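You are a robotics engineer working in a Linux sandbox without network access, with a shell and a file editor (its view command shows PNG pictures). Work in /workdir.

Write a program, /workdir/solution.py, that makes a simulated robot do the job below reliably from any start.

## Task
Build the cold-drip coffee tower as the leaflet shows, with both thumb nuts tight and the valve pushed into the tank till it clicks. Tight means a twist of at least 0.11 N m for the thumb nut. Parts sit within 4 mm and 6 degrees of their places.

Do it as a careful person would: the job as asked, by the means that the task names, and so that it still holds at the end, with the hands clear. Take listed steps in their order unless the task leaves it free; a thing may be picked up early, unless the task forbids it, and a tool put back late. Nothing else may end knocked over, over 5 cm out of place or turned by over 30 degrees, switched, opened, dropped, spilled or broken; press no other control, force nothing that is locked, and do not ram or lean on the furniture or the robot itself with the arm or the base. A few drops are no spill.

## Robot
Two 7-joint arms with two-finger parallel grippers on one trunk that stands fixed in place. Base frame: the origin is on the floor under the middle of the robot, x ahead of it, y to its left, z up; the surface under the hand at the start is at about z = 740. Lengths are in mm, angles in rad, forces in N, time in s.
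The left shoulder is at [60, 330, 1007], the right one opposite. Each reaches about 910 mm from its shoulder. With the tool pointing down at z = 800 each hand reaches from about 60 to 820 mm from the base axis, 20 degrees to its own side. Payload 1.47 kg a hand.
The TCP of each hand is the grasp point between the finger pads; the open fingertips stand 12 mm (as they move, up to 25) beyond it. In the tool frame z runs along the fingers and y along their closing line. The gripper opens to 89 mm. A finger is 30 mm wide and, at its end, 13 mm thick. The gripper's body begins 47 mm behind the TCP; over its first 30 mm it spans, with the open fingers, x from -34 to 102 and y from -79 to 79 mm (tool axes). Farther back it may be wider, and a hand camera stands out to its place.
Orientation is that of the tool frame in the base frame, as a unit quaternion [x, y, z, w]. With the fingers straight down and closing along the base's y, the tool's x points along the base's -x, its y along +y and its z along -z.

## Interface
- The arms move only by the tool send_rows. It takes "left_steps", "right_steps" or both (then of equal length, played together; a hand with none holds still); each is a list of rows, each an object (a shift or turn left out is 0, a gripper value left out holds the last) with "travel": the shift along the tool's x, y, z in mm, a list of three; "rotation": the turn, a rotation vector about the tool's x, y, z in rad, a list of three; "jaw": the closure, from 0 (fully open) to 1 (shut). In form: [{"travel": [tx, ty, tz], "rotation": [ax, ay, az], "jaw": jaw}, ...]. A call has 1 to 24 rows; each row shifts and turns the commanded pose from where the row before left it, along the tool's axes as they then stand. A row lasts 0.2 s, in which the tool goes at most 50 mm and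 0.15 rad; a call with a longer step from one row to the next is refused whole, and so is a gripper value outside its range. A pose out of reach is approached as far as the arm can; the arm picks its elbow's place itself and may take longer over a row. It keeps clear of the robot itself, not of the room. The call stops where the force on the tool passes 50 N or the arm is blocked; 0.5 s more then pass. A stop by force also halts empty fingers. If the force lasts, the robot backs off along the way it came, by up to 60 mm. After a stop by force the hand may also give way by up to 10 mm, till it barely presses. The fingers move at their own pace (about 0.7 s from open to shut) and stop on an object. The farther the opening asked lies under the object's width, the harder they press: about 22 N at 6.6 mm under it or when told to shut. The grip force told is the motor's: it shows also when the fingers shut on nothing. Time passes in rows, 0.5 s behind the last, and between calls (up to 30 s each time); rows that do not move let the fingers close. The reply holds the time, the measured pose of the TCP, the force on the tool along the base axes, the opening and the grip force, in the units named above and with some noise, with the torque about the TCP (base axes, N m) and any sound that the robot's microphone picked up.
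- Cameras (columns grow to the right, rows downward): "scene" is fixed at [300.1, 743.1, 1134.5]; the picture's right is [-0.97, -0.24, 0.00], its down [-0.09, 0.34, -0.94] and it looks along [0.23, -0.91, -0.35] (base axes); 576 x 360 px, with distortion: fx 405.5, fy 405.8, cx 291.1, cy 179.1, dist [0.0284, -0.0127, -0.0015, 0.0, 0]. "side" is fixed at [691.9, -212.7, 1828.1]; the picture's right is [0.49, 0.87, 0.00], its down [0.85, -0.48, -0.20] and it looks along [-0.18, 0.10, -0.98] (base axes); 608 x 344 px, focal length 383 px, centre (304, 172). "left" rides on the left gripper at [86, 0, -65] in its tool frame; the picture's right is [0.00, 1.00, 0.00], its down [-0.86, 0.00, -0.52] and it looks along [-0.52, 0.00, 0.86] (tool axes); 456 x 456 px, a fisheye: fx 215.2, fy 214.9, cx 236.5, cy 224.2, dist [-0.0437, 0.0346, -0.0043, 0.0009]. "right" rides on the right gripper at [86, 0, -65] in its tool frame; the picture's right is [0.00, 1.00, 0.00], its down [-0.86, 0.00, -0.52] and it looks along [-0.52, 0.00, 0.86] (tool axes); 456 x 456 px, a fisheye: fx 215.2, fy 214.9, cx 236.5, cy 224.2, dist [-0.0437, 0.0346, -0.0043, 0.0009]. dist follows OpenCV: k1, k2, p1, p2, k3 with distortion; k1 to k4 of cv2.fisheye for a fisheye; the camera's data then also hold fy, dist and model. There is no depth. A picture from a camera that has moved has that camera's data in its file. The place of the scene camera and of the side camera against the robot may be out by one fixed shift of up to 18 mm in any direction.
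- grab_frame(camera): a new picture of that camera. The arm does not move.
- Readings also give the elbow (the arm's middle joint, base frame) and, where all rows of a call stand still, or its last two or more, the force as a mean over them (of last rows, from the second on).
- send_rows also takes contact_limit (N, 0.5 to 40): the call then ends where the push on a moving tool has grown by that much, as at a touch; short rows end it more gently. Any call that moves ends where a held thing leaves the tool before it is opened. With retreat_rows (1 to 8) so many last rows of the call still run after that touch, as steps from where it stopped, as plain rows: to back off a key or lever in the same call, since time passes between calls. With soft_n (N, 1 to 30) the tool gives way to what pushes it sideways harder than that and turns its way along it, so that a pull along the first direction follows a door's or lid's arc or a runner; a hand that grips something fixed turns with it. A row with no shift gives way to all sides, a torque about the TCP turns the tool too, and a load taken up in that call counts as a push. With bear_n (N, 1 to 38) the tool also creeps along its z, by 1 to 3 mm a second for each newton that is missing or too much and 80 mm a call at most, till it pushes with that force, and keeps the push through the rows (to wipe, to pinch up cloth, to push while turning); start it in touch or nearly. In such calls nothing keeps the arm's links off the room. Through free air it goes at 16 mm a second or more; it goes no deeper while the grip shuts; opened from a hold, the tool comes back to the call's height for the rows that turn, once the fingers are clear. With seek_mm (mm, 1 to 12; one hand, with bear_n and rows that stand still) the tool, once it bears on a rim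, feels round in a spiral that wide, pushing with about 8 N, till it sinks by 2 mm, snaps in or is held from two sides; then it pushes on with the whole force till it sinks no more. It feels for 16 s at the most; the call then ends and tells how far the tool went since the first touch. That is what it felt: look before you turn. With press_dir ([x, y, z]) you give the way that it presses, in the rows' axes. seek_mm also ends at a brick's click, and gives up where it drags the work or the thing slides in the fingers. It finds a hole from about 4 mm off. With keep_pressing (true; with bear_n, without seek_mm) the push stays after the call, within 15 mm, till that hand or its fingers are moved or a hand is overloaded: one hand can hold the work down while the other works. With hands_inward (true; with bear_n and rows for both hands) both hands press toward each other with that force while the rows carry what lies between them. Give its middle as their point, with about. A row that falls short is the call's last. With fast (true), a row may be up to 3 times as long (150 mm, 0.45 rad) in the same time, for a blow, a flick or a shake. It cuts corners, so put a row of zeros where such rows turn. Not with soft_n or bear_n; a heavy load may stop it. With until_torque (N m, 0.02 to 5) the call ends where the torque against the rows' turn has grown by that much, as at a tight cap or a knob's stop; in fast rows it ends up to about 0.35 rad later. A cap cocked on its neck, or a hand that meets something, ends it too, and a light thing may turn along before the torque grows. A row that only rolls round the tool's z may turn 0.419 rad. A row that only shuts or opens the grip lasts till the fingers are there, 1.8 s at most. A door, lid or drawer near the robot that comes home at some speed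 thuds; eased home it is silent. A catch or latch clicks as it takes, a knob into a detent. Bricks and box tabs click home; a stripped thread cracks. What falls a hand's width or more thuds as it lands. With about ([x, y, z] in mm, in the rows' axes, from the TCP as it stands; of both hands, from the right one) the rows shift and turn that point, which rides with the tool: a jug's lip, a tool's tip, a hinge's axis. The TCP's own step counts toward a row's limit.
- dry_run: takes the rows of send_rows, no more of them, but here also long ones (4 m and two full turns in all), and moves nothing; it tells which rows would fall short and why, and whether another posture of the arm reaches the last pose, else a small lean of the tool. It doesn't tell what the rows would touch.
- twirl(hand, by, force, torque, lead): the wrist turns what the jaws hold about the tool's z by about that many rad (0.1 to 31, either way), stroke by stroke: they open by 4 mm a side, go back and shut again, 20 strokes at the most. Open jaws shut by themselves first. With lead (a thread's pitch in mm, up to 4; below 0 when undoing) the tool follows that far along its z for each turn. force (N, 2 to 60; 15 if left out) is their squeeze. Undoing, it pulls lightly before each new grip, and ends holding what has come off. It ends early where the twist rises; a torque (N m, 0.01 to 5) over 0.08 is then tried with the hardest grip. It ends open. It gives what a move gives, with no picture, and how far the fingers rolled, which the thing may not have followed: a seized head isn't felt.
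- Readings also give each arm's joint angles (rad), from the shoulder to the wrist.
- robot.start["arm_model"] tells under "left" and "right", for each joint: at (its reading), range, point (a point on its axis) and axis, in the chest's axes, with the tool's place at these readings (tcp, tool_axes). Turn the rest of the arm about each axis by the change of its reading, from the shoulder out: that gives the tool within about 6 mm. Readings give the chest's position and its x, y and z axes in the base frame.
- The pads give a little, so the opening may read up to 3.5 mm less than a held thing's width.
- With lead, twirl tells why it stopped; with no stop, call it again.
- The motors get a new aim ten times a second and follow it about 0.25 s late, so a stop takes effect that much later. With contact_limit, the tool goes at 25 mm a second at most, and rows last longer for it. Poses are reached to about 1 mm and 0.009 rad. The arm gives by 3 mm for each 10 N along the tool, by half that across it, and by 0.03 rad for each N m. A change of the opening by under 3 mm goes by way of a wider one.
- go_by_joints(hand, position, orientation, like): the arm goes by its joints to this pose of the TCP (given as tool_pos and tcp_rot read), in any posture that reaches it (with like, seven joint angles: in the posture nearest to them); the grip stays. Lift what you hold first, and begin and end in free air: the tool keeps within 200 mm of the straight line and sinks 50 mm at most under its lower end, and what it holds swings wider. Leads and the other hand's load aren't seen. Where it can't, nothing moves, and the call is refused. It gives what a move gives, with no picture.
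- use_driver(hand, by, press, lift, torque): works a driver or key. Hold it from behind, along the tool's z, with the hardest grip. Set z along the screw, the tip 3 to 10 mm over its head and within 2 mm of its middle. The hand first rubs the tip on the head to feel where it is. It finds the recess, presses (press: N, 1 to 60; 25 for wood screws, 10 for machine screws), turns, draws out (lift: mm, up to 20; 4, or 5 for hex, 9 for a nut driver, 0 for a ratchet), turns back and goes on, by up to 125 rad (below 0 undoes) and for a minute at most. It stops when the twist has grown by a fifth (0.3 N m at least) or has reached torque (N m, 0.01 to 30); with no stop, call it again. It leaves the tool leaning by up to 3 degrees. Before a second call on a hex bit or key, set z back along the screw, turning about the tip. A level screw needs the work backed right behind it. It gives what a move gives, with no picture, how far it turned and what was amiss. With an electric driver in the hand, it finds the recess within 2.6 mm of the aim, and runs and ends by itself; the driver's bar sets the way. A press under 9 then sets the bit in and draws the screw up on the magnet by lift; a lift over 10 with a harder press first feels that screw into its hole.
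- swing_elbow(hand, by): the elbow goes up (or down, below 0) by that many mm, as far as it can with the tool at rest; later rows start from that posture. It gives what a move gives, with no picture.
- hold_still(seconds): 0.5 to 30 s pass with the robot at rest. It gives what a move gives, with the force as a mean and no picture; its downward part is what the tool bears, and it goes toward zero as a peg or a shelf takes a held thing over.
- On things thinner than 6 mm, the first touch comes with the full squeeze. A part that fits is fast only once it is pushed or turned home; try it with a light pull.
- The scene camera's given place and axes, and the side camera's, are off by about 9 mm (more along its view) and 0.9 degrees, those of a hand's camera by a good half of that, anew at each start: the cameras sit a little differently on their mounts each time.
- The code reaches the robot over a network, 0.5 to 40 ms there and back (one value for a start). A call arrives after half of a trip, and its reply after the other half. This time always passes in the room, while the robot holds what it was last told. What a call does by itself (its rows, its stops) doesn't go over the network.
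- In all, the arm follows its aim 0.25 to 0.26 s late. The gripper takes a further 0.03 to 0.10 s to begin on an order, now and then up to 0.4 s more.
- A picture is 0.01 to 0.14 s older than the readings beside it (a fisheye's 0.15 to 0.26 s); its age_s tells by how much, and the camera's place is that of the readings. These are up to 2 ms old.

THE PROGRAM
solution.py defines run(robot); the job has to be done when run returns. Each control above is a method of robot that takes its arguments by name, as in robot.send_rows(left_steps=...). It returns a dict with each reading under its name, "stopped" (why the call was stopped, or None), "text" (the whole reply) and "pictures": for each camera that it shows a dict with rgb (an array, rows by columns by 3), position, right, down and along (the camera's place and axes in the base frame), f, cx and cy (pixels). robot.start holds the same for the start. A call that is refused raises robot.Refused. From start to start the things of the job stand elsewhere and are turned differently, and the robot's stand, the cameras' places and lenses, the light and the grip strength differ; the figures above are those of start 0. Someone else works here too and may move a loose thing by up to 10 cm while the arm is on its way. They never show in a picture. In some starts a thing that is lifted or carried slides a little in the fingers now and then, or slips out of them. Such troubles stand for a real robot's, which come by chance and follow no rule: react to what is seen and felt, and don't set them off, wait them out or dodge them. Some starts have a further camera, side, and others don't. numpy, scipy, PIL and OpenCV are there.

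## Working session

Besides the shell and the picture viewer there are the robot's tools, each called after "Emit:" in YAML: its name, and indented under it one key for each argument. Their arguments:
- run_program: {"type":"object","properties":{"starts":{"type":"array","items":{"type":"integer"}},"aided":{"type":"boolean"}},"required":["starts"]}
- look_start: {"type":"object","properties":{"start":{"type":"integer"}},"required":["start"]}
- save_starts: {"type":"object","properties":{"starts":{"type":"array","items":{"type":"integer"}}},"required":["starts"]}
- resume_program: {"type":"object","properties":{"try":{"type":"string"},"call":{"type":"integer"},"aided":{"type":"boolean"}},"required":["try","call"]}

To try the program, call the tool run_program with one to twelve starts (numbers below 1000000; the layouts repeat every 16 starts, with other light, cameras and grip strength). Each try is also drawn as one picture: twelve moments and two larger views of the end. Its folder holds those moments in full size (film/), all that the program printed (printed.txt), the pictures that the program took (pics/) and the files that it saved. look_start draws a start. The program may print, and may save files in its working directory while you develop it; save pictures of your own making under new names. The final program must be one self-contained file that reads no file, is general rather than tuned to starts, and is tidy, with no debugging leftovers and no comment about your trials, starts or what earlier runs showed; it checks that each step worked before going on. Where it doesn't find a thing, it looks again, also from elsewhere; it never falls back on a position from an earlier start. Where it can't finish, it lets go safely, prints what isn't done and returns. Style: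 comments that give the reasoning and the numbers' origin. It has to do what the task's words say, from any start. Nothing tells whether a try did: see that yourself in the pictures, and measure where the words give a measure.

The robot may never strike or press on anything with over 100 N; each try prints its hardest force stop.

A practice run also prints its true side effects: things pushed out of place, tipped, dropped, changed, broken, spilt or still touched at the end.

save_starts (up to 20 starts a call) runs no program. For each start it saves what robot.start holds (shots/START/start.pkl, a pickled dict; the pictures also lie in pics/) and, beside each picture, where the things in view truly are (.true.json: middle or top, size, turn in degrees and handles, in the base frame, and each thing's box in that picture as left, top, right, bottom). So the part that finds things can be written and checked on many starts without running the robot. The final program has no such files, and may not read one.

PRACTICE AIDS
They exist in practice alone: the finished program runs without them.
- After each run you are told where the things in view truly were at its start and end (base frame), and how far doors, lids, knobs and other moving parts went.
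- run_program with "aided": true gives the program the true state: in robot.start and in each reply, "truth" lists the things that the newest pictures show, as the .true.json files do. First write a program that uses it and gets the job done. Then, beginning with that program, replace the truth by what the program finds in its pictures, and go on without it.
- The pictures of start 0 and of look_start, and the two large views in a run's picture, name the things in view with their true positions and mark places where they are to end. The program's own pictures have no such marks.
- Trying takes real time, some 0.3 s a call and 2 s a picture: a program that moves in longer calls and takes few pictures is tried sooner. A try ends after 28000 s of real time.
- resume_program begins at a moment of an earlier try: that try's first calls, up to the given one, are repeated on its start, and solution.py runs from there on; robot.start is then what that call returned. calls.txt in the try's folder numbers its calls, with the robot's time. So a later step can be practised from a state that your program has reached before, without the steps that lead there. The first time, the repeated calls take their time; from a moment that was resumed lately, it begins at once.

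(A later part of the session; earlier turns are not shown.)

```bash
cd /workdir; cat src/28_find.py
```

```text
# ------------------------------------------------------------------ finding things

GRID = 4        # mm between the places at which things are sought
SURE = 0.25     # the certainty from which on a thing counts as seen, where nothing matches it better
CLEAR = 0.32    # the certainty that clutter doesn't reach, so that there is no need to look further


def likeness(kind, poses, views, others=()):
    """How well a kind would match some views at each of some poses: (by its edges, by its colour).

    Both are 1 at the best, and about 0 on bare table or in clutter.
    """
    totals = np.zeros((4, len(poses)))
    turns = np.swapaxes(poses[:, :3, :3], 1, 2)
    spots, normals = kind.spots[:, :3], kind.spots[:, 3:]
    for view in views:
        eyes = (view.pose[:3, 3] - poses[:, :3, 3])[:, None] @ poses[:, :3, :3]
        outline, shown = kind.outline(eyes)
        count = outline.shape[1]
        local = np.hstack([outline[..., :3], np.broadcast_to(spots, (len(poses),) + spots.shape)])
        points = carry(poses, local)
        rows, columns, seen = view.cells(points)
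        seen &= np.hstack([shown, np.sum(unit(eyes - spots) * normals, -1) > 0.3]) & ~kind.hides(local, eyes)
        if others:
            seen &= view.unhidden(points.reshape(-1, 3), others).reshape(seen.shape)
        ahead = points[:, :count] + outline[..., 3:] @ turns
        u, v = np.moveaxis(view.pixels(ahead) - view.pixels(points[:, :count]), -1, 0)
        grain = view.grain[rows[:, :count], columns[:, :count]]
        along = (grain[..., 0] * (u * u - v * v) + grain[..., 1] * 2 * u * v) / (127 * (u * u + v * v) + 1e-6)
        coloured = view.colours[rows[:, count:], columns[:, count:]] & kind.key.colour > 0
        totals += [(along * seen[:, :count]).sum(1), seen[:, :count].sum(1),
                   (coloured & seen[:, count:]).sum(1), seen[:, count:].sum(1)]
    # A pose of which little can be seen must not win on a few lucky points.
    return totals[0] / (totals[1] + 0.3 * count), totals[2] / (totals[3] + 0.2 * len(spots))


def best_views(thing, views, others, least=0.0):
    """The seven views that show most of a thing, and from nearest by."""
    others = [other for other in others if other is not thing]
    points = carry(thing.pose, thing.kind.skin[::max(1, len(thing.kind.skin) // 24)]) + 2 * UP
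    worth = [np.mean(view.cells(points)[2] & view.unhidden(points, others)) ** 2
             / np.linalg.norm(view.pose[:3, 3] - thing.middle) for view in views]
    return [views[i] for i in np.argsort(worth)[::-1][:7] if worth[i] > least]


def at_rest(kind, spots, others):
    """The poses of a kind that rests at some spots: (x and y of its key, heading, height over the table,
    lean about its x, lean about its y).

    A round thing that is down at the table takes the height of a board under it, and tips where its foot
    overhangs the edge.
    """
    poses = spin(spots[:, 2]) @ pose(turn=np.c_[spots[:, 4:], 0 * spots[:, 0]])
    poses[:, :2, 3] = spots[:, :2] - carry(poses, kind.key.centre[None])[:, 0, :2]
    skin = carry(poses, kind.skin)
    poses[:, 2, 3] = TABLE + spots[:, 3] - skin[..., 2].min(1)
    lowest = skin[..., 2] < skin[..., 2].min(1, keepdims=True) + 0.1
    foot = (np.hypot(*kind.skin[:, :2].T) * lowest).max(1) * (np.abs(np.sin(spots[:, 4])) < 1e-3)
    for under in (other for other in others if kind.round and other.kind in PLATFORMS and spots[:, 3].mean() < 8):
        step, middles = 2 * under.kind.key.half[2], carry(poses, kind.middle[None])[:, 0] * [1, 1, 0] + TABLE * UP
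        probes = carry(inverse(under.pose), middles[:, None] + [[0, 0, 0], [1, 0, 0], [0, 1, 0]])
        out, *beside = under.kind.key.sideways(probes).T
        poses[out < 0, 2, 3] += step
        tips = (out >= 0) & (out < foot - 1) & (step < foot)
        if tips.any():
            away = unit(np.c_[beside[0] - out, beside[1] - out, 0 * out][tips])
            slant = np.arctan2(step - 0.5, (out + 0.9 * foot)[tips])
            toes = middles[tips] + foot[tips, None] * away
            poses[tips] = pose(toes, np.cross(UP, away) * slant[:, None]) @ pose(-toes) @ poses[tips]
    return poses


def agreement(kind, views, others, area, floor=0.0):
    """Level layers of a grid over an area (least and greatest x, y), at the heights where a kind's key
    can be over some floor. Yields each layer's points, and how far the views agree on the key's colour at them.
    """
    grid = np.moveaxis(np.mgrid[area[0]:area[2]:GRID, area[1]:area[3]:GRID, 0:1][..., 0], 0, -1)
    unknown = [view.unexplained(others) for view in views]
    key = kind.key.centre + (0 if kind.round else kind.key.half * UP)
    heights = carry(at_rest(kind, kind.rests, ()), key[None])[:, 0, 2] + floor
    for z in heights[np.unique(heights // 12, return_index=True)[1]] + 4 * kind.round * (not floor):
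        points = grid + z * UP
        votes, weights = np.zeros(grid.shape[:2]), 1e-5
        for view, open_ in zip(views, unknown):
            rows, columns, _ = view.cells(points)
            weight = open_[rows, columns] / np.sum((points - view.pose[:3, 3]) ** 2, axis=-1)
            votes, weights = votes + weight * (view.colours[rows, columns] & kind.key.colour > 0), weights + weight
        yield points, votes / weights


def round_hints(kind, views, others, area, floor=0.0):
    """Spots of the colour of a round kind's key, the strongest first."""
    spots, hints = [], []
    for points, share in agreement(kind, views, others, area, floor):
        share = cv2.GaussianBlur(share ** 2, None, 0.75 * kind.key.half[0] / GRID)
        peaks = (share == cv2.dilate(share, np.ones((7, 7)))) & (share > 5e-4)
        spots += zip(share[peaks], points[peaks, :2])
    spots.sort(key=lambda spot: -spot[0])
    for strength, place in spots:
        if strength > 0.15 * spots[0][0] and all(np.linalg.norm(place - hint[:2]) > 9 for hint in hints):
            hints.append(np.r_[place, 0, floor, 0, 0])
    return hints


def square_hints(kind, views, others, area):
    """Middles and headings of patches that have a box's colour, the best fitting in size first."""
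    boxes = []
    for points, share in agreement(kind, views, others, area):
        patches = (cv2.blur(share, (3, 3)) > 0.55).astype(np.uint8)
        for contour in cv2.findContours(patches, cv2.RETR_EXTERNAL, cv2.CHAIN_APPROX_NONE)[0]:
            place, sides, angle = cv2.minAreaRect(points[contour[:, 0, 1], contour[:, 0, 0], :2].astype(np.float32))
            misfit = np.abs(np.log((np.sort(sides)[::-1] + GRID) / (2 * kind.key.half[:2]))).sum()
            heading = math.radians(angle + 90 * (sides[0] < sides[1])) % math.pi - math.pi     # a leaflet faces us
            boxes += [(misfit, *place, heading + turn, 0, 0, 0) for turn in (0, math.pi)[:1 + (kind is GLASS_BOARD)]]
    return [np.array(box[1:]) for box in sorted(boxes) if box[0] < min(1.5, min(boxes)[0] + 0.4)]


def breed(kind, spots, spread, views, others):
    """The best pose from among some spots: the likeliest are kept, and new ones scattered ever closer to them.

    spread tells for each of a spot's numbers how far it is scattered at first.
    """
    random = np.random.default_rng(1)
    for share in (1.0, 0.5, 0.25, 0.0):
        poses = at_rest(kind, spots, others)
        edges, colour = likeness(kind, poses, views[:5])
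        order = np.argsort(-edges - 0.15 * np.minimum(colour / kind.tinge, 1.0 if kind.round else 2.0))[:len(spread)]
        spots = np.vstack([spots[order], *(spots[order] + random.normal(0, share * spread, (6,) + spread.shape))])
    return poses[order[0]], edges[order[0]]


def resting_poses(kind, hint, views, others, propped):
    """The best pose near a hint, and how well its edges match, for each way in which a kind rests.

    With propped, these are instead other leans, in bands: those of a thing that lies against another.
    """
    random, step = np.random.default_rng(1), 4 / kind.size
    bands = resting(*[(lean, 0) for lean in (20, 55, 90, 125, 160)] if kind.round else [(12, 14), (-12, 14)])
    # How far a spot's numbers may be from the hint, and how finely they are varied; the last three if propped.
    wide = np.array([6, 6, 9, 2, 0.2, 0] if kind.round else [11, 11, 0.04, 8, 0.15, 0.12])
    fine = np.array([2.5, 2.5, step, 1.5, step, 0] if kind.round else [2.5, 2.5, step, 2.5, 3 * step, step])
    for rest in bands if propped else kind.rests:
        turning = abs(math.sin(rest[4])) > 1e-3 or not kind.round
        free = np.array([1, 1, turning] + [propped] * 3)
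        spots = hint + rest + random.normal(0, wide * np.maximum(free, [0, 0, 1, 0, 0, 0]),
                                            (200 + 300 * turning + 300 * propped, 6))
        yield breed(kind, spots, np.tile(fine * free, (25 if propped else 10, 1)), views, others)


def certainty(thing, views, others, by_colour=True):
    """How surely a thing is where it is thought to be: 0.3 to 0.55 where it is, seldom over 0.25 elsewhere.

    Edges must run its way and lie within a pixel of its own; and its colour must show, unless that is waived.
    """
    others = [other for other in others if other is not thing]
    (edges,), (colour,) = likeness(thing.kind, thing.pose[None], views, others)
    misses = np.hstack([found[2] * found[3] for view in views
                        for found in [view.edges_of(thing.kind, thing.pose, others, 1.0)]])
    sharp = np.exp(-misses ** 2 / 0.7).sum() / (len(misses) + 5)
    return math.sqrt(max(edges, 0) * sharp) * (min(1.0, colour / thing.kind.tinge) if by_colour else 1.0)


FLAT = (5, 5, 0.01, 1e-4, 1e-4, 0.1)        # the doubt about a thing that stands flat at a known height
ASLANT = (5, 5, 1.5, 0.05, 0.05, 0.1)


def appraise(kind, frame, views, others, by_colour, doubt=None):
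    """Fits a kind to its edges from some pose on: (certainty, thing)."""
    thing = Thing(kind, frame)
    fit([thing], views, others, doubt or (FLAT if abs(frame[2, 2]) > 0.9999 else ASLANT))
    # Upside down, a thing has much the same outline, and it seldom lies so.
    odds = plausible(thing, others) * (0.8 if thing.pose[2, 2] < -0.7 else 1.0)
    return odds * certainty(thing, views, others, by_colour), thing


def likeliest(results):
    return max(results, key=lambda result: result[0], default=(0.0, None))


def identify(kind, hint, views, others, by_colour, propped=False):
    """How a kind would best rest near a hint: (certainty, thing)."""
    guess = Thing(kind, at_rest(kind, hint + kind.rests[:1], others)[0])
    views = best_views(guess, views, others)
    bred = list(resting_poses(kind, hint, views, others, propped)) if len(views) > 1 else []
    results = [appraise(kind, frame, views, others, by_colour) for frame, edges in bred
               if edges > 0.6 * max(0.1, *(rival for _, rival in bred))]
    log.extend(results)
    return likeliest([(0.0, guess)] + results)


def plausible(thing, others):
    """Whether a thing's key is outside all other things."""
    key = carry(thing.pose, thing.kind.key.centre[None])
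    return all(other.kind.distance(carry(inverse(other.pose), key))[0] > 0 for other in others)


def recognise(kind, hints, views, others, by_colour=True, known=()):
    """Matches of a kind near some hints, added to those known: each a (certainty, thing)."""
    results = [identify(kind, hint, views, others, by_colour) for hint in hints]
    # A shelf that is 15 degrees aslant still matches fairly well as a flat one.
    if likeliest([*results, *known])[0] < CLEAR + 0.08 * (kind in SHELVES):
        # A propped pose has more freedom to match by chance, and so counts for less.
        for i in np.argsort([-mark for mark, _ in results], kind="stable")[:2]:
            mark, thing = identify(kind, hints[i], views, others, by_colour, propped=True)
            results.append((0.85 * mark, thing))
    return [*results, *known]


def find(kind, views, others, area, least=SURE, mirages=()):
    """The best match of a kind in an area that none of the other things explains; None if none is good.

    Mirages are matches known to be false.
    """
    hints = (round_hints if kind.round else square_hints)(kind, views, others, area)[:8]
    mark, thing = likeliest((mark, thing) for mark, thing in recognise(kind, hints, views, others) if not any(
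        false.kind is kind and np.linalg.norm(false.middle - thing.middle) < 10 for false in mirages))
    return thing if mark > least else None


def find_on(shelf, kind, views, others):
    """A round thing that has fallen on a shelf, or None."""
    corners = carry(shelf.pose, shelf.kind.skin)
    low, high = corners.min(0), corners.max(0)
    hints = round_hints(kind, views, [other for other in others if other is not shelf], (*low[:2], *high[:2]), high[2] - TABLE)
    mark, thing = likeliest(recognise(kind, hints[:3], views, others))
    return thing if mark > CLEAR else None


def find_close(thing, views, others):
    """The best match for a thing about where it was: (certainty, thing)."""
    kind = thing.kind
    # From close by, a pale thing's faces look as plain as the table.
    by_colour = kind.key.colour != PALE
    # Its old pose has already matched other views, and counts for a little more; a new lean counts for less.
    known = [(odds * mark, old) for odds, doubt in ((1.08, None), (0.88, ASLANT))
             for mark, old in [appraise(kind, thing.pose, views, others, by_colour, doubt)]]
    hint = np.r_[carry(thing.pose, kind.key.centre[None])[0, :2], heading_of(thing.pose), 0, 0, 0]
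    return likeliest(recognise(kind, [hint], views, others, by_colour, known))


def measure_grip(kind, grip, views):
    """A load's pose in the tool frame, from views in that frame and the pose that it last had.

    The pads centre it between them, but it can slide in their plane and turn about their closing line.
    """
    random, pads = np.random.default_rng(1), np.array([0.0, 0.0, 10.0])
    slides = random.normal(0, [5, 5, 0.1], (900, 3)) * np.c_[np.ones((900, 2)), np.arange(900) % 3 == 0]
    for spread in (1.5, 0.7, 0.3, 0.0):
        poses = pose(pads + slides[:, :2] @ np.eye(3)[::2]) @ pitch(slides[:, 2]) @ pose(-pads) @ grip
        # Of two poses that match alike, the one that has moved less is taken; flat pads resist a turn.
        marks = likeness(kind, poses, views)[0] - 0.003 * np.linalg.norm(slides * [1, 1, 200], axis=1)
        order = np.argsort(-marks)[:12]
        scatter = random.normal(0, spread, (8, len(order), 3)) * [1, 1, 0.5 / kind.size]
        slides = np.vstack([slides[order], *(slides[order] + scatter)])
    load = Thing(kind, poses[order[0]])
    fit([load], views, (), (1, 0.3, 1, 0.005, 0.005, 0.005), reaches=(1.5, 1, 0.7))
    # From its one place the camera is sure of a direction to 2 mm and of a distance to 4; the grasp tells more.
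    shifts = carry(load.pose, kind.skin) - carry(grip, kind.skin)
    sight = unit(load.middle - views[0].pose[:3, 3])
    return load.pose if np.mean(np.sum(shifts ** 2, 1) - 0.75 * (shifts @ sight) ** 2) > 2.1 ** 2 else grip
log=[]
```

```bash
cd /workdir; cat src/30_arm.py src/40_world.py
```

```text
# ------------------------------------------------------------------ the arms

JAW_OPEN = 88.9
REACH = 641.0       # upper arm and forearm add up to 648 mm; the rest is kept for small corrections
TOUCH = 4.0         # N that count as a touch; the force reading scatters by 0.7 N
TOOL_DOWN = pitch(math.pi)        # fingers down, camera on the robot's side


def finger_tip(gap):
    """How far the tips stand beyond the TCP: 12 mm when open, and they swing on links of 55 mm."""
    return math.sqrt(55.0 ** 2 - (35.5 - (JAW_OPEN - gap) / 2) ** 2) - 30.0


def hand_balls(gap):
    """The gripper as balls (x, y, z, radius) in the tool frame: (fingers, body)."""
    tip, fingers, body = finger_tip(gap), [], []
    for side in (-1, 1):
        fingers += [(x, side * (gap / 2 + 3.2), tip - 3 - back, 3.2)
                    for x in (-12, -4, 4, 12) for back in (0, 8, 16, 24, 32)]
        fingers += [(x, side * (gap / 2 + 7), tip - back, 6.5) for x in (-4, 4) for back in (10, 20, 30)]
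        body += [(x, side * (gap / 2 + 12), tip - 46, 11) for x in (-5, 5)]
        body += [(0, side * (gap / 2 + 21), tip - 58, 11), (0, side * 70, -56, 13), (0, side * 68, -74, 15)]
        body += [(x, side * y, -63, 16) for x in (-15, 0, 15) for y in (11, 34)]
        body += [(0, side * 12, -92, 35)]
    body += [(0, 0, -125, 39), (0, 0, -160, 42), (0, 0, -200, 46), (0, 0, -250, 52)]
    body += [(-46, 0, -95, 18), (-46, 0, -110, 18)]                                     # plug box
    body += [(93, 0, -81, 21), (45, 0, -116, 7), (57, 0, -108, 7), (69, 0, -101, 7)]    # camera, bracket
    return np.array(fingers, float), np.array(body, float)


def hand_outline(gap):
    """What the hand's own camera sees of it, as the corners of some boxes in the tool frame."""
    tip, half = finger_tip(gap), gap / 2
    boxes = [((-15, 15), (half, half + 7), (tip - 38, tip)), ((-8, 8), (half, half + 14), (tip - 38, tip - 3)),
             ((-16, 16), (half + 1, half + 24), (tip - 58, tip - 36)), ((-20, 20), (half - 8, half + 32), (-75, tip - 52))]
    # The body comes in strips, since a fisheye bends its long edge.
    boxes += [((-30, 33), (y, y + 12.5), (-110, -47)) for y in np.arange(0, 50, 12.5)]
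    return [np.array(list(itertools.product(x, np.multiply(y, side), z))) for x, y, z in boxes for side in (-1, 1)]


class Arm:
    """One arm: its kinematics, its last readings and its plain moves."""

    def __init__(self, robot, side, readings):
        self.robot, self.side, self.readings = robot, side, readings
        model = robot.start["arm_model"][side]
        chest = np.eye(4)
        chest[:3, :3] = np.array(robot.start["chest axes"]).T
        chest[:3, 3] = robot.start["chest position"]
        self.at = np.array(model["at"])
        self.low, self.high = np.array(model["range"]).T
        self.points = carry(chest, np.array(model["point"]))
        self.axes = unit(np.array(model["axis"]) @ chest[:3, :3].T)
        tool = np.eye(4)
        tool[:3, :3] = Rotation.from_matrix(np.array(model["tool_axes"]).T).as_matrix()
        tool[:3, 3] = model["tcp"]
        self.tool_at = chest @ tool
        self.shoulder = self.points[0]
        self.aim = self.tool        # the commanded pose, which rows add to
        self.load = self.grip = None        # the thing held, and its pose in the tool frame
        self.fallen = None                  # a load that was lost and has not been looked for yet
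        self.clicked = False                # whether a catch was heard since this was last reset

    def read(self, name):
        return self.readings[f"{self.side}_{name}"]

    @property
    def tool(self):
        return pose(self.read("tool_pos"), Rotation.from_quat(self.read("tcp_rot")).as_rotvec())

    @property
    def joints(self):
        return np.array(self.read("joint angles"))

    @property
    def gap(self):
        return self.read("finger_gap")

    def forward(self, joints):
        """Tool poses, and each joint's point and axis, for a stack of postures."""
        count = len(joints)
        turn, shift = np.tile(np.eye(3), (count, 1, 1)), np.zeros((count, 3))
        points, axes = np.empty((count, 7, 3)), np.empty((count, 7, 3))
        for i in range(7):
            points[:, i], axes[:, i] = turn @ self.points[i] + shift, turn @ self.axes[i]
            cross = np.cross(np.eye(3), self.axes[i])
            angle = (joints[:, i] - self.at[i])[:, None, None]
            turn = turn @ (np.eye(3) + np.sin(angle) * cross + (1 - np.cos(angle)) * (cross @ cross))
            shift = points[:, i] - turn @ self.points[i]
        moved = np.tile(np.eye(4), (count, 1, 1))
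        moved[:, :3, :3], moved[:, :3, 3] = turn, shift
        return moved @ self.tool_at, points, axes

    def stretch(self, tools):
        """The least distance of the wrist from the shoulder for some tool poses.

        By the arm's model the wrist lies 247 mm behind the TCP and 76 mm off the tool's axis.
        """
        away = self.shoulder - tools[..., :3, 3] + 247 * tools[..., :3, 2]
        along = np.sum(away * tools[..., :3, 2], -1)
        return np.hypot(np.sqrt(np.sum(away ** 2, -1) - along ** 2) - 76, along)

    def solve(self, tools, seeds=None):
        """Postures for a stack of tool poses, and which of them are sound.

        Without seeds the elbow is drawn upward, away from the things on the table.
        Sound means: reached, off the joint limits and short of full stretch.
        """
        if seeds is None:
            away = tools[:, :3, 3] - 150 * tools[:, :3, 2] - self.shoulder
            joints = np.tile([0.0, 0.2, 0.0, 1.8, 0.0, 1.2, 0.0], (len(tools), 1))
            joints[:, 0] = np.arctan2(away[:, 1], away[:, 0]) * np.sign(self.axes[0, 2])
            reached, _, axes = self.forward(joints)
            twist = np.swapaxes(reached[:, :3, :3], 1, 2) @ tools[:, :3, :3]
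            joints[:, 6] = (np.arctan2(twist[:, 1, 0] - twist[:, 0, 1], twist[:, 0, 0] + twist[:, 1, 1])
                            * np.sum(axes[:, 6] * reached[:, :3, 2], 1))
            pulls = [0.02] * 12 + [0.002] * 6 + [0.0] * 12
        else:
            joints, pulls = np.array(np.broadcast_to(seeds, (len(tools), 7))), [0.0] * 14
        liking = np.array([0.0, 0.0, 1.0, 0.0, 0.15, 0.0, 0.1])
        for pull in pulls:
            reached, points, axes = self.forward(joints)
            miss = np.hstack([(tools - reached)[:, :3, 3] / 300, turn_between(reached, tools)])
            rates = np.concatenate([np.cross(axes, reached[:, None, :3, 3] - points) / 300, axes], 2)
            normal = rates @ np.swapaxes(rates, 1, 2) + np.diag(pull * liking + 1e-3)
            step = np.linalg.solve(normal, rates @ miss[..., None] - (pull * liking * joints)[..., None])[..., 0]
            step *= np.minimum(1, 0.4 / (np.abs(step).max(1, keepdims=True) + 1e-9))
            joints = np.clip(joints + step, self.low + 0.12, self.high - 0.12)
        stretch = np.linalg.norm(points[:, 4] - self.shoulder, axis=1)
        return joints, (np.abs(miss).max(1) < 2e-3) & (stretch < REACH) & (np.abs(joints[:, 2]) < 1.5)

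    def link_balls(self, points):
        """Upper arm, forearm and wrist as balls, from the joints' points."""
        elbow, wrist = points[:, 3], points[:, 4]
        centres = [(self.shoulder + elbow) / 2] + [elbow + f * (wrist - elbow) for f in (0, 0.2, 0.4, 0.6, 0.8, 1)]
        return np.stack(centres, 1), np.array([70.0, 80, 70, 60, 55, 60, 68])

    def call(self, name, **arguments):
        reply = getattr(self.robot, name)(**arguments)
        self.readings.update(reply)
        self.clicked |= bool(re.search("heard:.*(click|snap)", reply["text"]))
        # The opening reads up to 3.5 mm under the width of what is held.
        if self.load and self.gap < self.load.kind.width - 5:
            self.fallen, self.load, self.aim = self.load, None, self.tool
            self.fallen.pose = self.tool @ self.grip
            raise Slip(f"the {self.fallen.kind.name} has left the fingers")
        return reply

    def play(self, poses, **options):
        """Plays one row to each of some poses."""
        rows, before = [], self.aim
        for after in poses:
            step = inverse(before) @ after
            rows.append({"travel": step[:3, 3].tolist(),
                         "rotation": Rotation.from_matrix(step[:3, :3]).as_rotvec().tolist()})
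            before = after
        calls = math.ceil(len(rows) / 24)
        for i in range(calls):
            some = rows[i * len(rows) // calls:(i + 1) * len(rows) // calls]
            reply = self.call("send_rows", **{f"{self.side}_steps": some}, **options)
            if reply["stopped"]:
                break
        if reply["stopped"] or sweep(self.tool, before) > 9:
            self.aim = self.tool        # the robot goes on from where the tool stands
        elif "contact_limit" in options:
            self.aim = before
        else:
            # Each move ends about 0.5 mm and 0.002 rad off at random, so only a part of that miss is taken to last.
            miss = inverse(before) @ self.tool
            self.aim = before @ pose(0.3 * miss[:3, 3], 0.4 * turn_between(np.eye(4), miss))
        return reply

    def line(self, target, step=30.0, **options):
        """Moves the tool straight to a pose, in rows of at most step mm."""
        return self.play(steps_between(self.aim, target, step), **options)

    def feel(self, target, force=TOUCH):
        """Moves the tool slowly toward a pose till the force on it has grown by so much."""
        way = unit((target - self.aim)[:3, 3])
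        reply = self.line(target, 4, contact_limit=force)
        if reply["stopped"]:
            # At a touch the commanded pose stays on the line, as far along as the tool got.
            self.aim = shifted(target, way * (way @ (self.tool - target)[:3, 3]))
        return reply

    def follow(self, postures, target, step):
        """Leads the tool along straight lines of the joints, and at last exactly to the target."""
        poses = []
        for first, last in zip(postures, postures[1:]):
            tools = self.forward(np.linspace(first, last, 101))[0]
            # A row may turn 0.15 rad; the last two rows of a line are half as long, for the corner.
            rows = np.maximum(np.linalg.norm(np.diff(tools[:, :3, 3], axis=0), axis=1) / step,
                              np.linalg.norm(turn_between(tools[:-1], tools[1:]), axis=1) / 0.13)
            rows = np.append(0, np.cumsum(rows + 1e-6))
            count = math.ceil(rows[-1])
            shares = np.interp(np.r_[0.5, 1:count, count - 0.5, count] / count, rows / rows[-1], np.linspace(0, 1, 101))
            poses += list(self.forward(first + shares[:, None] * (last - first))[0])
        poses = steps_between(self.aim, poses[0], step) + poses[1:-1]
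        return self.play(poses + steps_between(poses[-1], target, step))

    def adopt(self, joints):
        """Takes up a planned posture at the present pose; the tool swings on the way, so it needs free air."""
        try:
            self.call("go_by_joints", hand=self.side, position=self.aim[:3, 3].tolist(), like=joints.tolist(),
                      orientation=Rotation.from_matrix(self.aim[:3, :3]).as_quat().tolist())
        except self.robot.Refused:
            pass        # the posture that it has serves as long as the moves don't fall short

    def open_to(self, gap):
        closure = float(np.clip(1 - gap / JAW_OPEN, 0, 1))
        return self.call("send_rows", **{f"{self.side}_steps": [{"jaw": closure}]})


# ------------------------------------------------------------------ the world and ways through it

TRAVEL_ROOM = 16.0      # mm kept free on fast ways: the arm cuts corners, and far things are known to 3 mm
TRUNK = 140.0           # the bench that carries the arms, and their feet on it, end at this x
ABOVE_LOOSE = 155.0     # a TCP that high passes over the tallest loose thing, the valve of 131 mm in its holder


class World:
    """The things that have been seen, as obstacles over the table."""

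    def __init__(self, things=()):
        self.things = list(things)
        self.front = 0.0        # x of the boards' near edges; the table ends just before them

    def of_kind(self, *kinds):
        return [thing for thing in self.things if thing.kind in kinds]

    def clearance(self, centres, radii, skip=(), most=60.0):
        """The least distance of each set of balls (n x k x 3) from the table and the things."""
        radii = np.broadcast_to(radii, centres.shape[:2])
        best = np.minimum(centres[..., 2] - radii - TABLE, most)
        low, high = centres - radii[..., None] - most, centres + radii[..., None] + most
        for thing in self.things:
            corners = carry(thing.pose, thing.kind.skin)
            least, greatest = corners.min(0), corners.max(0)
            near = np.ones(best.shape, bool)
            for axis in (2, 1, 0):
                near &= (low[..., axis] < greatest[axis]) & (high[..., axis] > least[axis])
            if thing not in skip and near.any():
                local = carry(inverse(thing.pose), centres[near])
                best[near] = np.minimum(best[near], thing.kind.distance(local) - radii[near])
        return best.min(1)

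    def room_for(self, tools, balls, skip=()):
        """Clearance of balls (x, y, z, radius) that ride on each of some poses; the robot's trunk counts too."""
        flat, rooms = tools.reshape(-1, 4, 4), [[]]
        for i in range(0, len(flat), 600):
            centres = carry(flat[i:i + 600], balls[:, :3])
            trunk = (centres[..., 0] - balls[:, 3]).min(1) - TRUNK
            rooms.append(np.minimum(self.clearance(centres, balls[:, 3], skip, most=30.0), trunk))
        return np.concatenate(rooms).reshape(tools.shape[:-2])

    def room_for_arm(self, arm, joints):
        """Clearance of the whole arm with its load, in each of some postures."""
        tools, points, _ = arm.forward(joints)
        balls, skip = np.vstack(hand_balls(arm.gap)), ()
        if arm.load:
            balls, skip = np.vstack([balls, arm.load.kind.balls(arm.grip)]), (arm.load,)
        return np.minimum(self.room_for(tools, balls, skip), self.clearance(*arm.link_balls(points), skip, most=30.0))

    def route(self, arm, goal):
        """Postures, joined by straight lines of the joints, that take the arm to a posture unharmed."""
        ends = np.array([arm.joints, goal])
        rooms, tools = self.room_for_arm(arm, ends), arm.forward(ends)[0]

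        def free(joints):
            """Which postures have room enough; near a tight end, it need only grow with the way from there."""
            needed = (rooms - 2 + 0.15 * sweep(arm.forward(joints)[0][:, None], tools)).min(1)
            return self.room_for_arm(arm, joints) > np.minimum(needed, TRAVEL_ROOM)

        plain = apart(*tools) < 120 or not arm.load and tools[:, 2, 3].min() > TABLE + ABOVE_LOOSE
        if plain and self.cheapest_way(arm, ends, np.array([[0, 1]]), free):
            return ends
        for count in (200, 700):
            nodes = self.waypoints(arm, ends, count)
            nodes = np.vstack([ends, nodes[free(nodes)]])
            places = arm.forward(nodes)[0]
            spans = sweep(places[:, None], places[None]) + 40 * np.abs(nodes[:, None] - nodes[None]).max(-1)
            pairs = {(min(i, j), max(i, j)) for i, row in enumerate(spans) for j in np.argsort(row)[1:10]}
            way = self.cheapest_way(arm, nodes, np.array(sorted(pairs | {(0, 1)})), free)
            if way:
                # A second search among the way's own nodes cuts its needless corners.
                nodes = nodes[[0, 1] + way[1:-1]]
                return nodes[self.cheapest_way(arm, nodes, np.transpose(np.triu_indices(len(nodes), 1)), free)]
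        raise Setback("there is no free way for the arm")

    @staticmethod
    def waypoints(arm, ends, count):
        """Postures scattered along the line between two end postures, and some straight above these."""
        random = np.random.default_rng(count)
        places = arm.forward(ends)[0][:, :3, 3]
        along, turned = np.clip(random.uniform(-0.15, 1.15, (2, count, 1)), 0, 1)
        turned = (along + turned * 0.6 - 0.3).clip(0, 1)
        spots = places[0] + along * (places[1] - places[0]) + random.normal(0, 45 + count / 10, (count, 3))
        spots[:, 2] = places[:, 2].min() + random.uniform(0, 1, count) ** 1.7 * (1230 - places[:, 2].min())
        heights = np.multiply.outer(np.arange(25, 330, 25), UP)
        spots = np.vstack([spots, places[0] + heights, places[1] + heights])
        turned = np.vstack([turned, np.repeat([[0.0], [1.0]], len(heights), 0)])
        seeds = ends[0] + turned * (ends[1] - ends[0])
        tools = arm.forward(seeds)[0]
        tools[:, :3, 3] = spots
        joints, sound = arm.solve(tools, seeds)
        return joints[sound]

    def cheapest_way(self, arm, nodes, pairs, free):
        """The best chain of free edges from node 0 to node 1, as node numbers; empty if there is none.

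        A load is best carried low and well over the table, where a fall does the least harm.
        An empty hand is best above all loose things, wherever someone may have put them.
        """
        first, last = nodes[pairs[:, 0]], nodes[pairs[:, 1]]
        ends = [arm.forward(joints)[0] for joints in (first, (first + last) / 2, last)]
        lengths = sweep(ends[0], ends[1]) + sweep(ends[1], ends[2])
        counts = np.ceil(lengths / 18).astype(int) + 1
        edge = np.repeat(np.arange(len(pairs)), counts)
        share = np.concatenate([(np.arange(n) + 0.5) / n for n in counts])[:, None]
        joints = first[edge] + share * (last - first)[edge]
        blocked = np.concatenate([~free(joints[i:i + 1500]) for i in range(0, len(joints), 1500)])
        tools = arm.forward(joints)[0]
        if arm.load:
            load = (tools @ arm.grip)[:, :3, 3]
            risk = 1 + (load[:, 2] - TABLE) / 50 + np.clip(self.front + 70 - load[:, 0], 0, 120) / 10
        else:
            risk = 1 + np.clip(TABLE + ABOVE_LOOSE - tools[:, 2, 3], 0, 50) / 10
        costs = np.bincount(edge, risk) / counts * lengths + 40
        graph = np.zeros((len(nodes), len(nodes)))
        graph[pairs[:, 0], pairs[:, 1]] = costs * (np.bincount(edge, blocked) == 0)
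        before = dijkstra(graph, directed=False, indices=1, return_predecessors=True)[1]
        way = [0]
        while way[-1] != 1 and before[0] >= 0:
            way.append(int(before[way[-1]]))
        return way if before[0] >= 0 else []
```

```bash
cd /workdir; cat src/45_plan.py src/50_scout.py
```

```text
# ------------------------------------------------------------------ holds, and the ways to and from them

GATE_ROOM = TRAVEL_ROOM + 2
TAKING, LEAVING = 13.0, 7.0     # by how many mm the fingers stand wider than a thing that they come to, or leave
SLANTS = ((0,), (15, -15, 30, -30), (45, -45, 60, -60), (75, -75, 90, -90, 105, -105, 120, -120))


def hand(gap):
    """The whole hand as balls; its body is made 2 mm fatter, as it is known less well than the fingers."""
    fingers, body = hand_balls(min(gap, JAW_OPEN))
    return np.vstack([fingers, body + [0, 0, 0, 2]])


def room_from(kind, holds, balls):
    """Clearance between a thing and balls that ride on some poses in its frame."""
    return (kind.distance(carry(holds, balls[:, :3])) - balls[:, 3]).min(-1)


@functools.cache
def holds_of(kind, slant):
    """Tool poses in a kind's frame that grip its waist, pitched by slant degrees; the best come first.

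    Returns them with their merits, and with the number of the upright line that each has its fingertips on.
    """
    waist, tip = kind.waist, finger_tip(kind.width)
    half = waist.half[2]
    # Rolled by 11 degrees, the pads meet a shelf's diagonal squarely; that adds 40 mm of reach.
    lines = np.array(list(itertools.product((0, 5, -5, 10, -10, 15, -15), (0,)) if kind.round
                          else itertools.product((0, 8, -8, 16, -16, 26, -26, 44, -44, 64, -64), (0, 0.19, -0.19))))
    heights = np.arange(max(-half - 5.5, half - 38), half + 10, 1.0 if half < 10 else 2.0)
    line = np.repeat(np.arange(len(lines)), len(heights))
    (x, roll), z = lines[line].T, np.tile(heights, len(lines))
    holds = (pose(waist.centre, np.outer(roll, [1, 0, 0])) @ pose(np.c_[x, 0 * x, z])
             @ pitch(math.radians(slant)) @ TOOL_DOWN @ pose([0, 0, -tip]))
    # The pads, 30 by 38 mm, touch the waist along a line on either side; cover is the length of it in mm.
    touch = np.array([(0, side * waist.half[1], up) for side in (-1, 1) for up in np.arange(0.25 - half, half, 0.5)])
    touch = waist.centre + touch + np.outer(x * (not kind.round), [1, 0, 0])[:, None]
    across, _, along = np.moveaxis(carry(inverse(holds), touch), -1, 0)
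    on_pad = (np.abs(across) < 14) & (along < tip) & (along > tip - 36)
    cover = on_pad.reshape(len(holds), 2, -1).sum(2).min(1) / 2
    aside = np.abs((across * on_pad).sum(1) / (on_pad.sum(1) + 1e-9))
    merits = (np.minimum(cover, 16) + 0.2 * cover - 0.25 * aside - 0.12 * np.abs(x)
              - 0.08 * abs(slant) - 30 * np.abs(roll))
    good = np.flatnonzero((cover >= 6) & (room_from(kind, holds, hand(kind.width + 5)) > 1.5))
    good = good[np.argsort(-merits[good])]
    return holds[good], merits[good], line[good]


def turns_of(kind, frame):
    """The poses in which a thing looks the same as in one; one of them has its y level."""
    if not kind.round:
        return frame @ spin(np.array([0, math.pi]))
    axis = frame[:3, 2]
    first = math.atan2(axis[1], axis[0]) if lean_of(frame) > 3 else 0.0
    return along_axis(frame[:3, 3], axis) @ spin(first + np.arange(24) * math.pi / 12)


class Visit:
    """How an arm takes or leaves a thing: the tool's pose there, and the two gates at which free travel ends.

    The empty gate lies back along the fingers, the loaded one straight above. Each has its posture.
    """

    def __init__(self, arm, hold, tools, postures, cost):
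        self.arm, self.hold, self.cost, self.merit = arm, hold, cost, 0.0
        self.empty, self.tool, self.loaded = tools
        self.empty_posture, _, self.loaded_posture = postures


def best_visit(world, arm, thing, frames, hold, spare, slack=0.0):
    """The best visit to a thing that is, or is to be, in one of some poses; None if none is free and in reach.

    slack lessens the room asked for: a hold that has been measured must not fail by a hair.
    """
    kind, skip = thing.kind, (thing,)
    opened, shut = hand(kind.width + spare), hand(kind.width)
    frames = frames[arm.stretch(frames @ hold) < REACH]
    frames = frames[world.room_for(frames @ hold, np.vstack([opened, shut]), skip) > 1 - 2 * slack]
    if not len(frames):
        return None
    steps = np.outer(np.arange(0, 280, 10), UP)
    backed, lifted = frames[:, None] @ hold @ pose(-steps), pose(steps) @ frames[:, None]
    # Empty hands travel wide open, so a gate has room for that too.
    both = np.vstack([opened, hand(JAW_OPEN)])
    out, up = world.room_for(backed, opened, skip), world.room_for(lifted @ hold, shut, skip)
    gates = [np.minimum(world.room_for(backed, both, skip), room_from(kind, hold @ pose(-steps), both)),
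             np.minimum(up, world.room_for(lifted, kind.balls(np.eye(4)), skip))]
    back, rise = ((room >= GATE_ROOM).argmax(1) for room in gates)
    # At the first step the fingertips may be just above what the thing stands on; from then on it's sideways room.
    room = np.array([min(out[i, 1:back[i] + 2].min(), up[i, 1:rise[i] + 2].min()) for i in range(len(frames))])
    each = np.arange(len(frames))
    tools = np.stack([backed[each, back], frames @ hold, lifted[each, rise] @ hold], 1)
    stretch = arm.stretch(tools).max(1)
    good = np.flatnonzero((back > 0) & (rise > 0) & (room > 2.5 - slack) & (stretch < REACH - 3 + 3 * slack))
    if not len(good):
        return None
    tools, postures, sound, seeds = tools[good], [], True, None
    for stage in range(3):
        seeds, reached = arm.solve(tools[:, stage], seeds)
        sound = sound & reached & (world.clearance(*arm.link_balls(arm.forward(seeds)[1])) > 15)
        postures.append(seeds)
    postures = np.stack(postures, 1)
    # Room counts most; then come a wrist far from its stop, a bent arm, an upright tool and a short way.
    costs = (-np.minimum(room[good], 8) + 8 * np.maximum(np.abs(postures[..., 6]).max(1) - 2.2, 0)
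             + 0.1 * np.maximum(stretch[good] - 605, 0) + 3 * tools[:, 1, 2, 2]
             + np.abs(postures[:, 1] - arm.joints)[:, 3:].max(1) + np.where(sound, 0, np.inf))
    best = costs.argmin()
    return Visit(arm, hold, tools[best], postures[best], costs[best]) if sound[best] else None


def plan_carry(world, arms, thing, place, slants=SLANTS):
    """The visit that takes a thing up in such a way that the same arm can put it in a place; None if there is none."""
    kind = thing.kind
    ends = (turns_of(kind, thing.pose), TAKING), (turns_of(kind, place), LEAVING)
    for tier in slants:
        options = []
        for slant, arm in itertools.product(tier, arms):
            holds, merits, lines = holds_of(kind, slant)
            # A quick look at the two ends alone sorts out most holds.
            left = np.arange(len(holds))
            for frames, spare in ends:
                tools = frames @ holds[left, None]
                free = arm.stretch(shifted(tools, 20 * UP)) < REACH - 3
                balls = np.vstack([hand(kind.width + spare), hand(kind.width)])
                free[free] = world.room_for(tools[free], balls, (thing,)) > 1
                left = left[free.any(1)]
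            for i in left[np.sort(np.unique(lines[left], return_index=True)[1])][:2 if kind.round else 8]:
                leave = best_visit(world, arm, thing, ends[1][0], holds[i], LEAVING)
                take = leave and best_visit(world, arm, thing, ends[0][0], holds[i], TAKING)
                if take:
                    take.merit = merits[i]
                    options.append((take.cost + leave.cost - take.merit, take))
        if options:
            return min(options, key=lambda option: option[0])[1]
    return None


def resting_places(world, arms, thing):
    """Free and level places for a thing to stand upright in; those that both arms reach best come first."""
    kind = thing.kind
    headings = [0.0] if kind.round else np.arange(6) * math.pi / 6
    x, y, z, heading = np.array(list(itertools.product(
        world.front + np.arange(75, 300, 15), np.arange(-360, 361, 15), TABLE + np.array([0, 8]), headings))).T
    places = pose(np.c_[x, y, z], np.outer(heading, UP))
    # Probes 14 mm over its footprint, and a little beyond, must all be just that far from anything.
    footprint = np.unique(np.vstack([kind.skin[:, :2] + 5 * unit(kind.skin[:, :2]), [0, 0]]).round(), axis=0)
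    probes = carry(places, np.c_[footprint, np.full(len(footprint), 14)])
    room = world.clearance(probes.reshape(-1, 1, 3), 0.0, (thing,), most=20.0).reshape(len(places), -1)
    places = places[np.abs(room - 14).max(1) < 0.6]
    tools = shifted(places @ TOOL_DOWN, 40 * UP)
    costs = (np.maximum(np.max([arm.stretch(tools) for arm in arms], 0), 540) - 2 * world.room_for(tools, hand(JAW_OPEN), (thing,))
             + 0.15 * np.linalg.norm(places[:, :3, 3] - thing.middle, axis=1))
    chosen = []
    for place in places[np.argsort(costs)]:
        if len(chosen) < 8 and all(sweep(place, other) > 50 for other in chosen + [thing.pose]):
            chosen.append(place)
    return chosen


def plan_way(world, arms, thing, seat):
    """How a thing gets to its seat: the visit that takes it up, and the place of a stop on the way; None for none.

    A stop, with a new grip and perhaps the other arm, is worth it where that gives a much better hold.
    """
    direct, origin = plan_carry(world, arms, thing, seat), thing.pose
    if thing.kind in STEADY and not (direct and direct.merit > holds_of(thing.kind, 0)[1][0] - 5):
        for stop in resting_places(world, arms, thing)[:3 if direct else 8]:
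            thing.pose = stop
            onward = plan_carry(world, arms, thing, seat, SLANTS[:2])
            thing.pose = origin
            if onward and not (direct and direct.merit > onward.merit - 4):
                take = plan_carry(world, arms, thing, stop)
                if take:
                    return take, stop
    return direct, None


# ------------------------------------------------------------------ looking around

def zone(name, *solids):
    """An obstacle that stands for what has not been seen yet."""
    return Thing(Kind(name, solids), pose(TABLE * UP))


# Before the first look: anything up to the height of the stand, and of the leaflet farther back.
UNSEEN = zone("unseen", Slab(900, 1800, 0, 255, GLASS, "top", x=750), Slab(600, 1800, 0, 275, GLASS, x=1050))
UNSEEN_LOOSE = zone("unseen loose things", Slab(900, 1800, 0, 132, GLASS, "top", x=700))
WHOLE_TABLE = 240, -720, 1000, 720
CAMERA = np.array([86.0, 0.0, -65.0])       # a hand camera's place in the tool frame
LOOSE = VALVE, NUT, NUT, CHAMBER, CARAFE, TANK, LID, SPREADER, FILTER      # the most striking come first


def over(spot, heading, back, height, tilt=0.0):
    """The tool pose that has its camera at a height, back from a spot against a heading, and looking that way."""
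    tool = spin(heading) @ pitch(-math.radians(tilt)) @ TOOL_DOWN
    place = np.array([spot[0] - back * math.cos(heading), spot[1] - back * math.sin(heading), height])
    return shifted(tool, place - tool[:3, :3] @ CAMERA)


def around(spot, reach):
    return spot[0] - reach, spot[1] - reach, spot[0] + reach, spot[1] + reach


class Scout:
    """Moves the arms through free air, and keeps the world's things up to date with their cameras.

    The fixed cameras are too far off and too coarse for parts of a few millimetres' play.
    """

    def __init__(self, robot):
        self.robot, self.readings = robot, dict(robot.start)
        self.arms = [Arm(robot, side, self.readings) for side in ("left", "right")]
        self.cameras = {arm: Camera(robot.start["pictures"][arm.side]) for arm in self.arms}
        self.world = World()
        self.parked = set()
        self.tower = []         # the stand, and the parts that are in place on it
        self.mirages = []       # things that seemed to be somewhere, and at a close look were not

    def go(self, arm, target, posture):
        """Takes an arm to a pose on a free way; the other arm makes room first."""
        for other in self.arms:
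            if other is not arm and other not in self.parked:
                self.park(other)
        self.parked.discard(arm)
        self.travel(arm, target, posture)

    def travel(self, arm, target, posture):
        for _ in range(2):
            # A load goes at 125 mm/s, an empty hand at 225 mm/s.
            stopped = arm.follow(self.world.route(arm, posture), target, 25 if arm.load else 45)["stopped"]
            if stopped:
                raise Setback(f"the {arm.side} arm was stopped on its way: {stopped}")
            # The robot picks the elbow's place itself, and may so wind the wrist up or let the elbow sink.
            astray = np.abs(arm.joints - posture)[3:].max() > 0.6
            if astray and not arm.load and self.world.room_for_arm(arm, arm.joints[None])[0] > 29:
                arm.adopt(posture)
            if sweep(arm.tool, target) < 9:
                return
        raise Setback(f"the {arm.side} arm fell short of its goal")

    def park(self, arm):
        """Takes an arm up and to its own side, out of the other's way."""
        side = np.sign(arm.shoulder[1])
        target = pose([270, side * 470, 1130]) @ spin(side * math.radians(120)) @ TOOL_DOWN
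        self.travel(arm, target, arm.solve(target[None])[0][0])
        self.parked.add(arm)

    def view(self, arm):
        # A fisheye's picture is up to 0.26 s old, and the arm takes as long to come to rest.
        arm.call("hold_still", seconds=0.5)
        picture = self.robot.grab_frame(camera=arm.side)["pictures"][arm.side]
        view = View(self.cameras[arm], picture, arm.tool, arm.gap)
        if view.camera.white is not None:
            view.develop(arm.load and Thing(arm.load.kind, arm.grip))
        return view

    def view_from(self, arm, choices):
        """A view from the first of some poses that is in reach and high over all things, in a list; or none."""
        choices = np.array(choices)
        postures, sound = arm.solve(choices)
        rooms = np.minimum(self.world.room_for_arm(arm, postures), World([UNSEEN_LOOSE]).room_for_arm(arm, postures))
        for i in np.flatnonzero(sound & (rooms > GATE_ROOM) & (np.abs(postures[:, 6]) < 2.8)):
            self.go(arm, choices[i], postures[i])
            return [self.view(arm)]
        return []

    def bearing(self, spot):
        """The arm that is nearer to a spot, and the heading from its shoulder there."""
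        arm = min(self.arms, key=lambda arm: np.linalg.norm(arm.shoulder[:2] - spot[:2]))
        return arm, math.atan2(spot[1] - arm.shoulder[1], spot[0] - arm.shoulder[0])

    def high_ring(self, spot):
        """Six views all round a spot from above everything. Their tilts differ, which the calibration needs."""
        (arm, bearing), views = self.bearing(spot), []
        for heading, tilt, back in (30, 15, 200), (90, -15, 110), (150, 0, 140), (210, -15, 100), (270, 15, 190), (330, 0, 170):
            tool = over(spot, bearing + math.radians(heading), back, 0.0, tilt)
            views += self.view_from(arm, [shifted(tool, (height - tool[2, 3]) * UP) for height in (1060, 1085)])
        return views

    def low_ring(self, spot, headings=(325, 255, 180, 105, 35)):
        """Views all round a spot from as low as the loose things allow."""
        (arm, bearing), views = self.bearing(spot), []
        changes = sorted(itertools.product((0, -15, 15, -30, 30), (0, -50, 40, -100), (0, 40, 80, 130)),
                         key=lambda change: np.abs(change) @ [1.5, 1, 1])
        for heading in headings:
            views += self.view_from(arm, [over(spot, bearing + math.radians(heading + turn), 130 + back, 975 + up)
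                                          for turn, back, up in changes])
        return views

    def boards(self):
        """The middles of the two boards and the spot between them, and the area in which parts may lie."""
        boards = self.world.of_kind(GLASS_BOARD, SHELF_BOARD)
        corners = np.vstack([carry(board.pose, board.kind.skin) for board in boards])
        (near, right, _), (far, left, _) = corners.min(0), corners.max(0)
        return np.linspace(boards[0].middle, boards[1].middle, 3), (near - 50, right - 130, far + 130, left + 130)

    def survey(self):
        """Calibrates the cameras, and finds first the large things from high up and then the small ones."""
        world = self.world
        for arm in self.arms:
            arm.line(shifted(arm.aim, max(0.0, 1075 - arm.aim[2, 3]) * UP))
        world.things, views = [UNSEEN], []
        for arm, spot in zip(self.arms, ((530, 150), (530, -300))):
            ring = self.high_ring(np.array(spot))
            self.cameras[arm].calibrate(ring)
            for view in ring:
                view.develop()
            views += ring
        large = []
        for kind in GLASS_BOARD, SHELF_BOARD, STAND, OAK_SHELF, BLACK_SHELF, LEAFLET, TRAY:
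            thing = find(kind, views, large, WHOLE_TABLE)
            for spot in (580, -100), (480, 330), (480, -450):
                if not thing and kind is not TRAY:      # the tray stands aside, and only matters where it shows
                    views += self.high_ring(np.array(spot))
                    thing = find(kind, views, large, WHOLE_TABLE)
            if not thing and kind is not TRAY:
                raise Missing(kind)
            large += [thing] if thing else []
        world.things, self.tower = large, large[2:3]
        # The shelf board looks the same either way round, but for the risers that the shelves hide.
        if carry(inverse(large[1].pose), large[3].middle[None] / 2 + large[4].middle / 2)[0, 0] < 0:
            large[1].pose = large[1].pose @ spin(math.pi)
        for camera in self.cameras.values():
            refine_mount(camera, views, large[:5], large)
        spots, area = self.boards()
        world.front = area[0] + 50
        views += self.low_ring(spots[0]) + self.low_ring(spots[1], (40, 140, 220, 320)) + self.low_ring(spots[2])
        found = [self.take_in(find(kind, views, world.things, area)) for kind in LOOSE]
        for kind, thing in zip(LOOSE, found):
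            if not thing:
                self.search(kind)

    def take_in(self, thing):
        self.world.things += [thing] if thing else []
        return thing

    def search(self, kind, near=None):
        """Looks for a thing whose place is unknown: first near a spot, then all over the table and on the shelves."""
        (spots, area), views = self.boards(), []
        rounds = [([near], around(near, 190), CLEAR)] if near is not None else []
        rounds += [(spots + [-50, 0, 0], area, CLEAR), (spots + [110, 0, 0], area, SURE),
                   (spots * [1, 1.6, 1], WHOLE_TABLE, SURE)]
        for spots, area, least in rounds:
            for spot in spots:
                views += self.low_ring(spot, (340, 290, 215, 145, 70, 20)) if kind.round else self.high_ring(spot)
            thing = find(kind, views, self.world.things, area, least, self.mirages)
            if not thing and kind.round:
                if area is rounds[0][1] and any(part.kind in SHELVES for part in self.tower):
                    views += self.high_ring(self.tower[0].middle)
                finds = (find_on(shelf, kind, views, self.world.things) for shelf in self.world.of_kind(*SHELVES))
                thing = next(filter(None, finds), None)
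            if self.take_in(thing):
                return thing
        self.mirages.clear()
        raise Missing(kind)

    def glance(self, arm, thing):
        """Three close views of a thing: from where the hand stands, and from two free places beside that."""
        home, views = arm.aim, [self.view(arm)]
        moves = np.array(list(itertools.product((0, -45), (-50, 0, 50), (0, -40), (-0.8, 0, 0.8))))
        choices = home @ pose(moves[:, :3], np.outer(moves[:, 3], UP))
        postures, sound = arm.solve(choices, arm.joints)
        sound &= self.world.room_for_arm(arm, postures) > TRAVEL_ROOM
        # The hand and its load fill the same part of every picture, so the first one tells what they would hide.
        points = carry(thing.pose, thing.kind.edges[:, :3])
        shown = views[0].cells(carry(home @ inverse(choices), points))[2].mean(1)
        eyes, taken = carry(choices, CAMERA[None])[:, 0], [views[0].pose[:3, 3]]
        for _ in range(2):
            novelty = np.linalg.norm(eyes[:, None] - taken, axis=2).min(1)
            worth = sound * (shown + 0.2) * np.minimum(novelty, 75) / np.linalg.norm(eyes - thing.middle, axis=1)
            best = worth.argmax()
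            if worth[best] > 0:
                self.go(arm, choices[best], postures[best])
                views.append(self.view(arm))
                taken.append(eyes[best])
        return views

    def confirm(self, thing, views):
        """Whether close views show a loose thing about where it was; if so, its pose is measured anew."""
        mark, seen = find_close(thing, views, [other for other in self.world.things if other is not thing])
        if mark > SURE:
            thing.pose = seen.pose
        else:
            self.mirages.append(Thing(thing.kind, thing.pose))
        return mark > SURE

    def find_again(self, thing, views=()):
        """Brings up to date the place of a thing that has been moved or has fallen."""
        print(f"Looking for the {thing.kind.name} again.")
        self.world.things.remove(thing)
        seen = len(views) > 2 and find(thing.kind, views, self.world.things, around(thing.middle, 130), CLEAR, self.mirages)
        seen = self.take_in(seen) or self.search(thing.kind, thing.middle)
        self.world.things[self.world.things.index(seen)], thing.pose = thing, seen.pose

    def strays(self, views):
        """The loose things of which some views should give a good sight, and show nothing."""
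        strays = []
        for thing in self.world.things:
            if thing.kind in LOOSE + STEADY and thing not in self.tower and all(thing is not arm.load for arm in self.arms):
                good = best_views(thing, views, self.world.things, least=0.5 / 330)
                if len(good) > 1:
                    trial = Thing(thing.kind, thing.pose)
                    others = [other for other in self.world.things if other is not thing]
                    fit([trial], good, others, FLAT)
                    if certainty(trial, good, others, thing.kind.key.colour != PALE) < 0.4 * SURE:
                        strays.append(thing)
        return strays

    def check_tower(self, views, host):
        """Measures the tower's place anew, and that of one part within its play. Tells if the views show it."""
        others = self.world.things
        fit(self.tower, views, others, FLAT, reaches=(5, 3, 2, 1.2, 1.2))
        if host.kind is not STAND:
            fit([host], views, others, (1, 1, 0.3, 0.01, 0.01, 0.01), reaches=(1.5, 1.2, 1))
        # The lower parts may be hidden, so it is enough that one of the large ones shows.
        return any(certainty(thing, views, others) > SURE for thing in self.tower if thing.kind in (STAND, *SHELVES))

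    def find_tower_again(self):
        """Follows the stand, with what is on it, to where it has been moved."""
        stand = self.tower[0]
        self.world.things = [thing for thing in self.world.things if thing not in self.tower] + [UNSEEN]
        try:
            views = self.high_ring(stand.middle)
        finally:
            self.world.things.remove(UNSEEN)
        seen = find(STAND, views, self.world.things, around(stand.middle, 260))
        self.world.things += self.tower
        if not seen:
            raise Missing(STAND)
        move = min(turns_of(STAND, seen.pose), key=lambda frame: sweep(frame, stand.pose)) @ inverse(stand.pose)
        for thing in self.tower:
            thing.pose = move @ thing.pose
```

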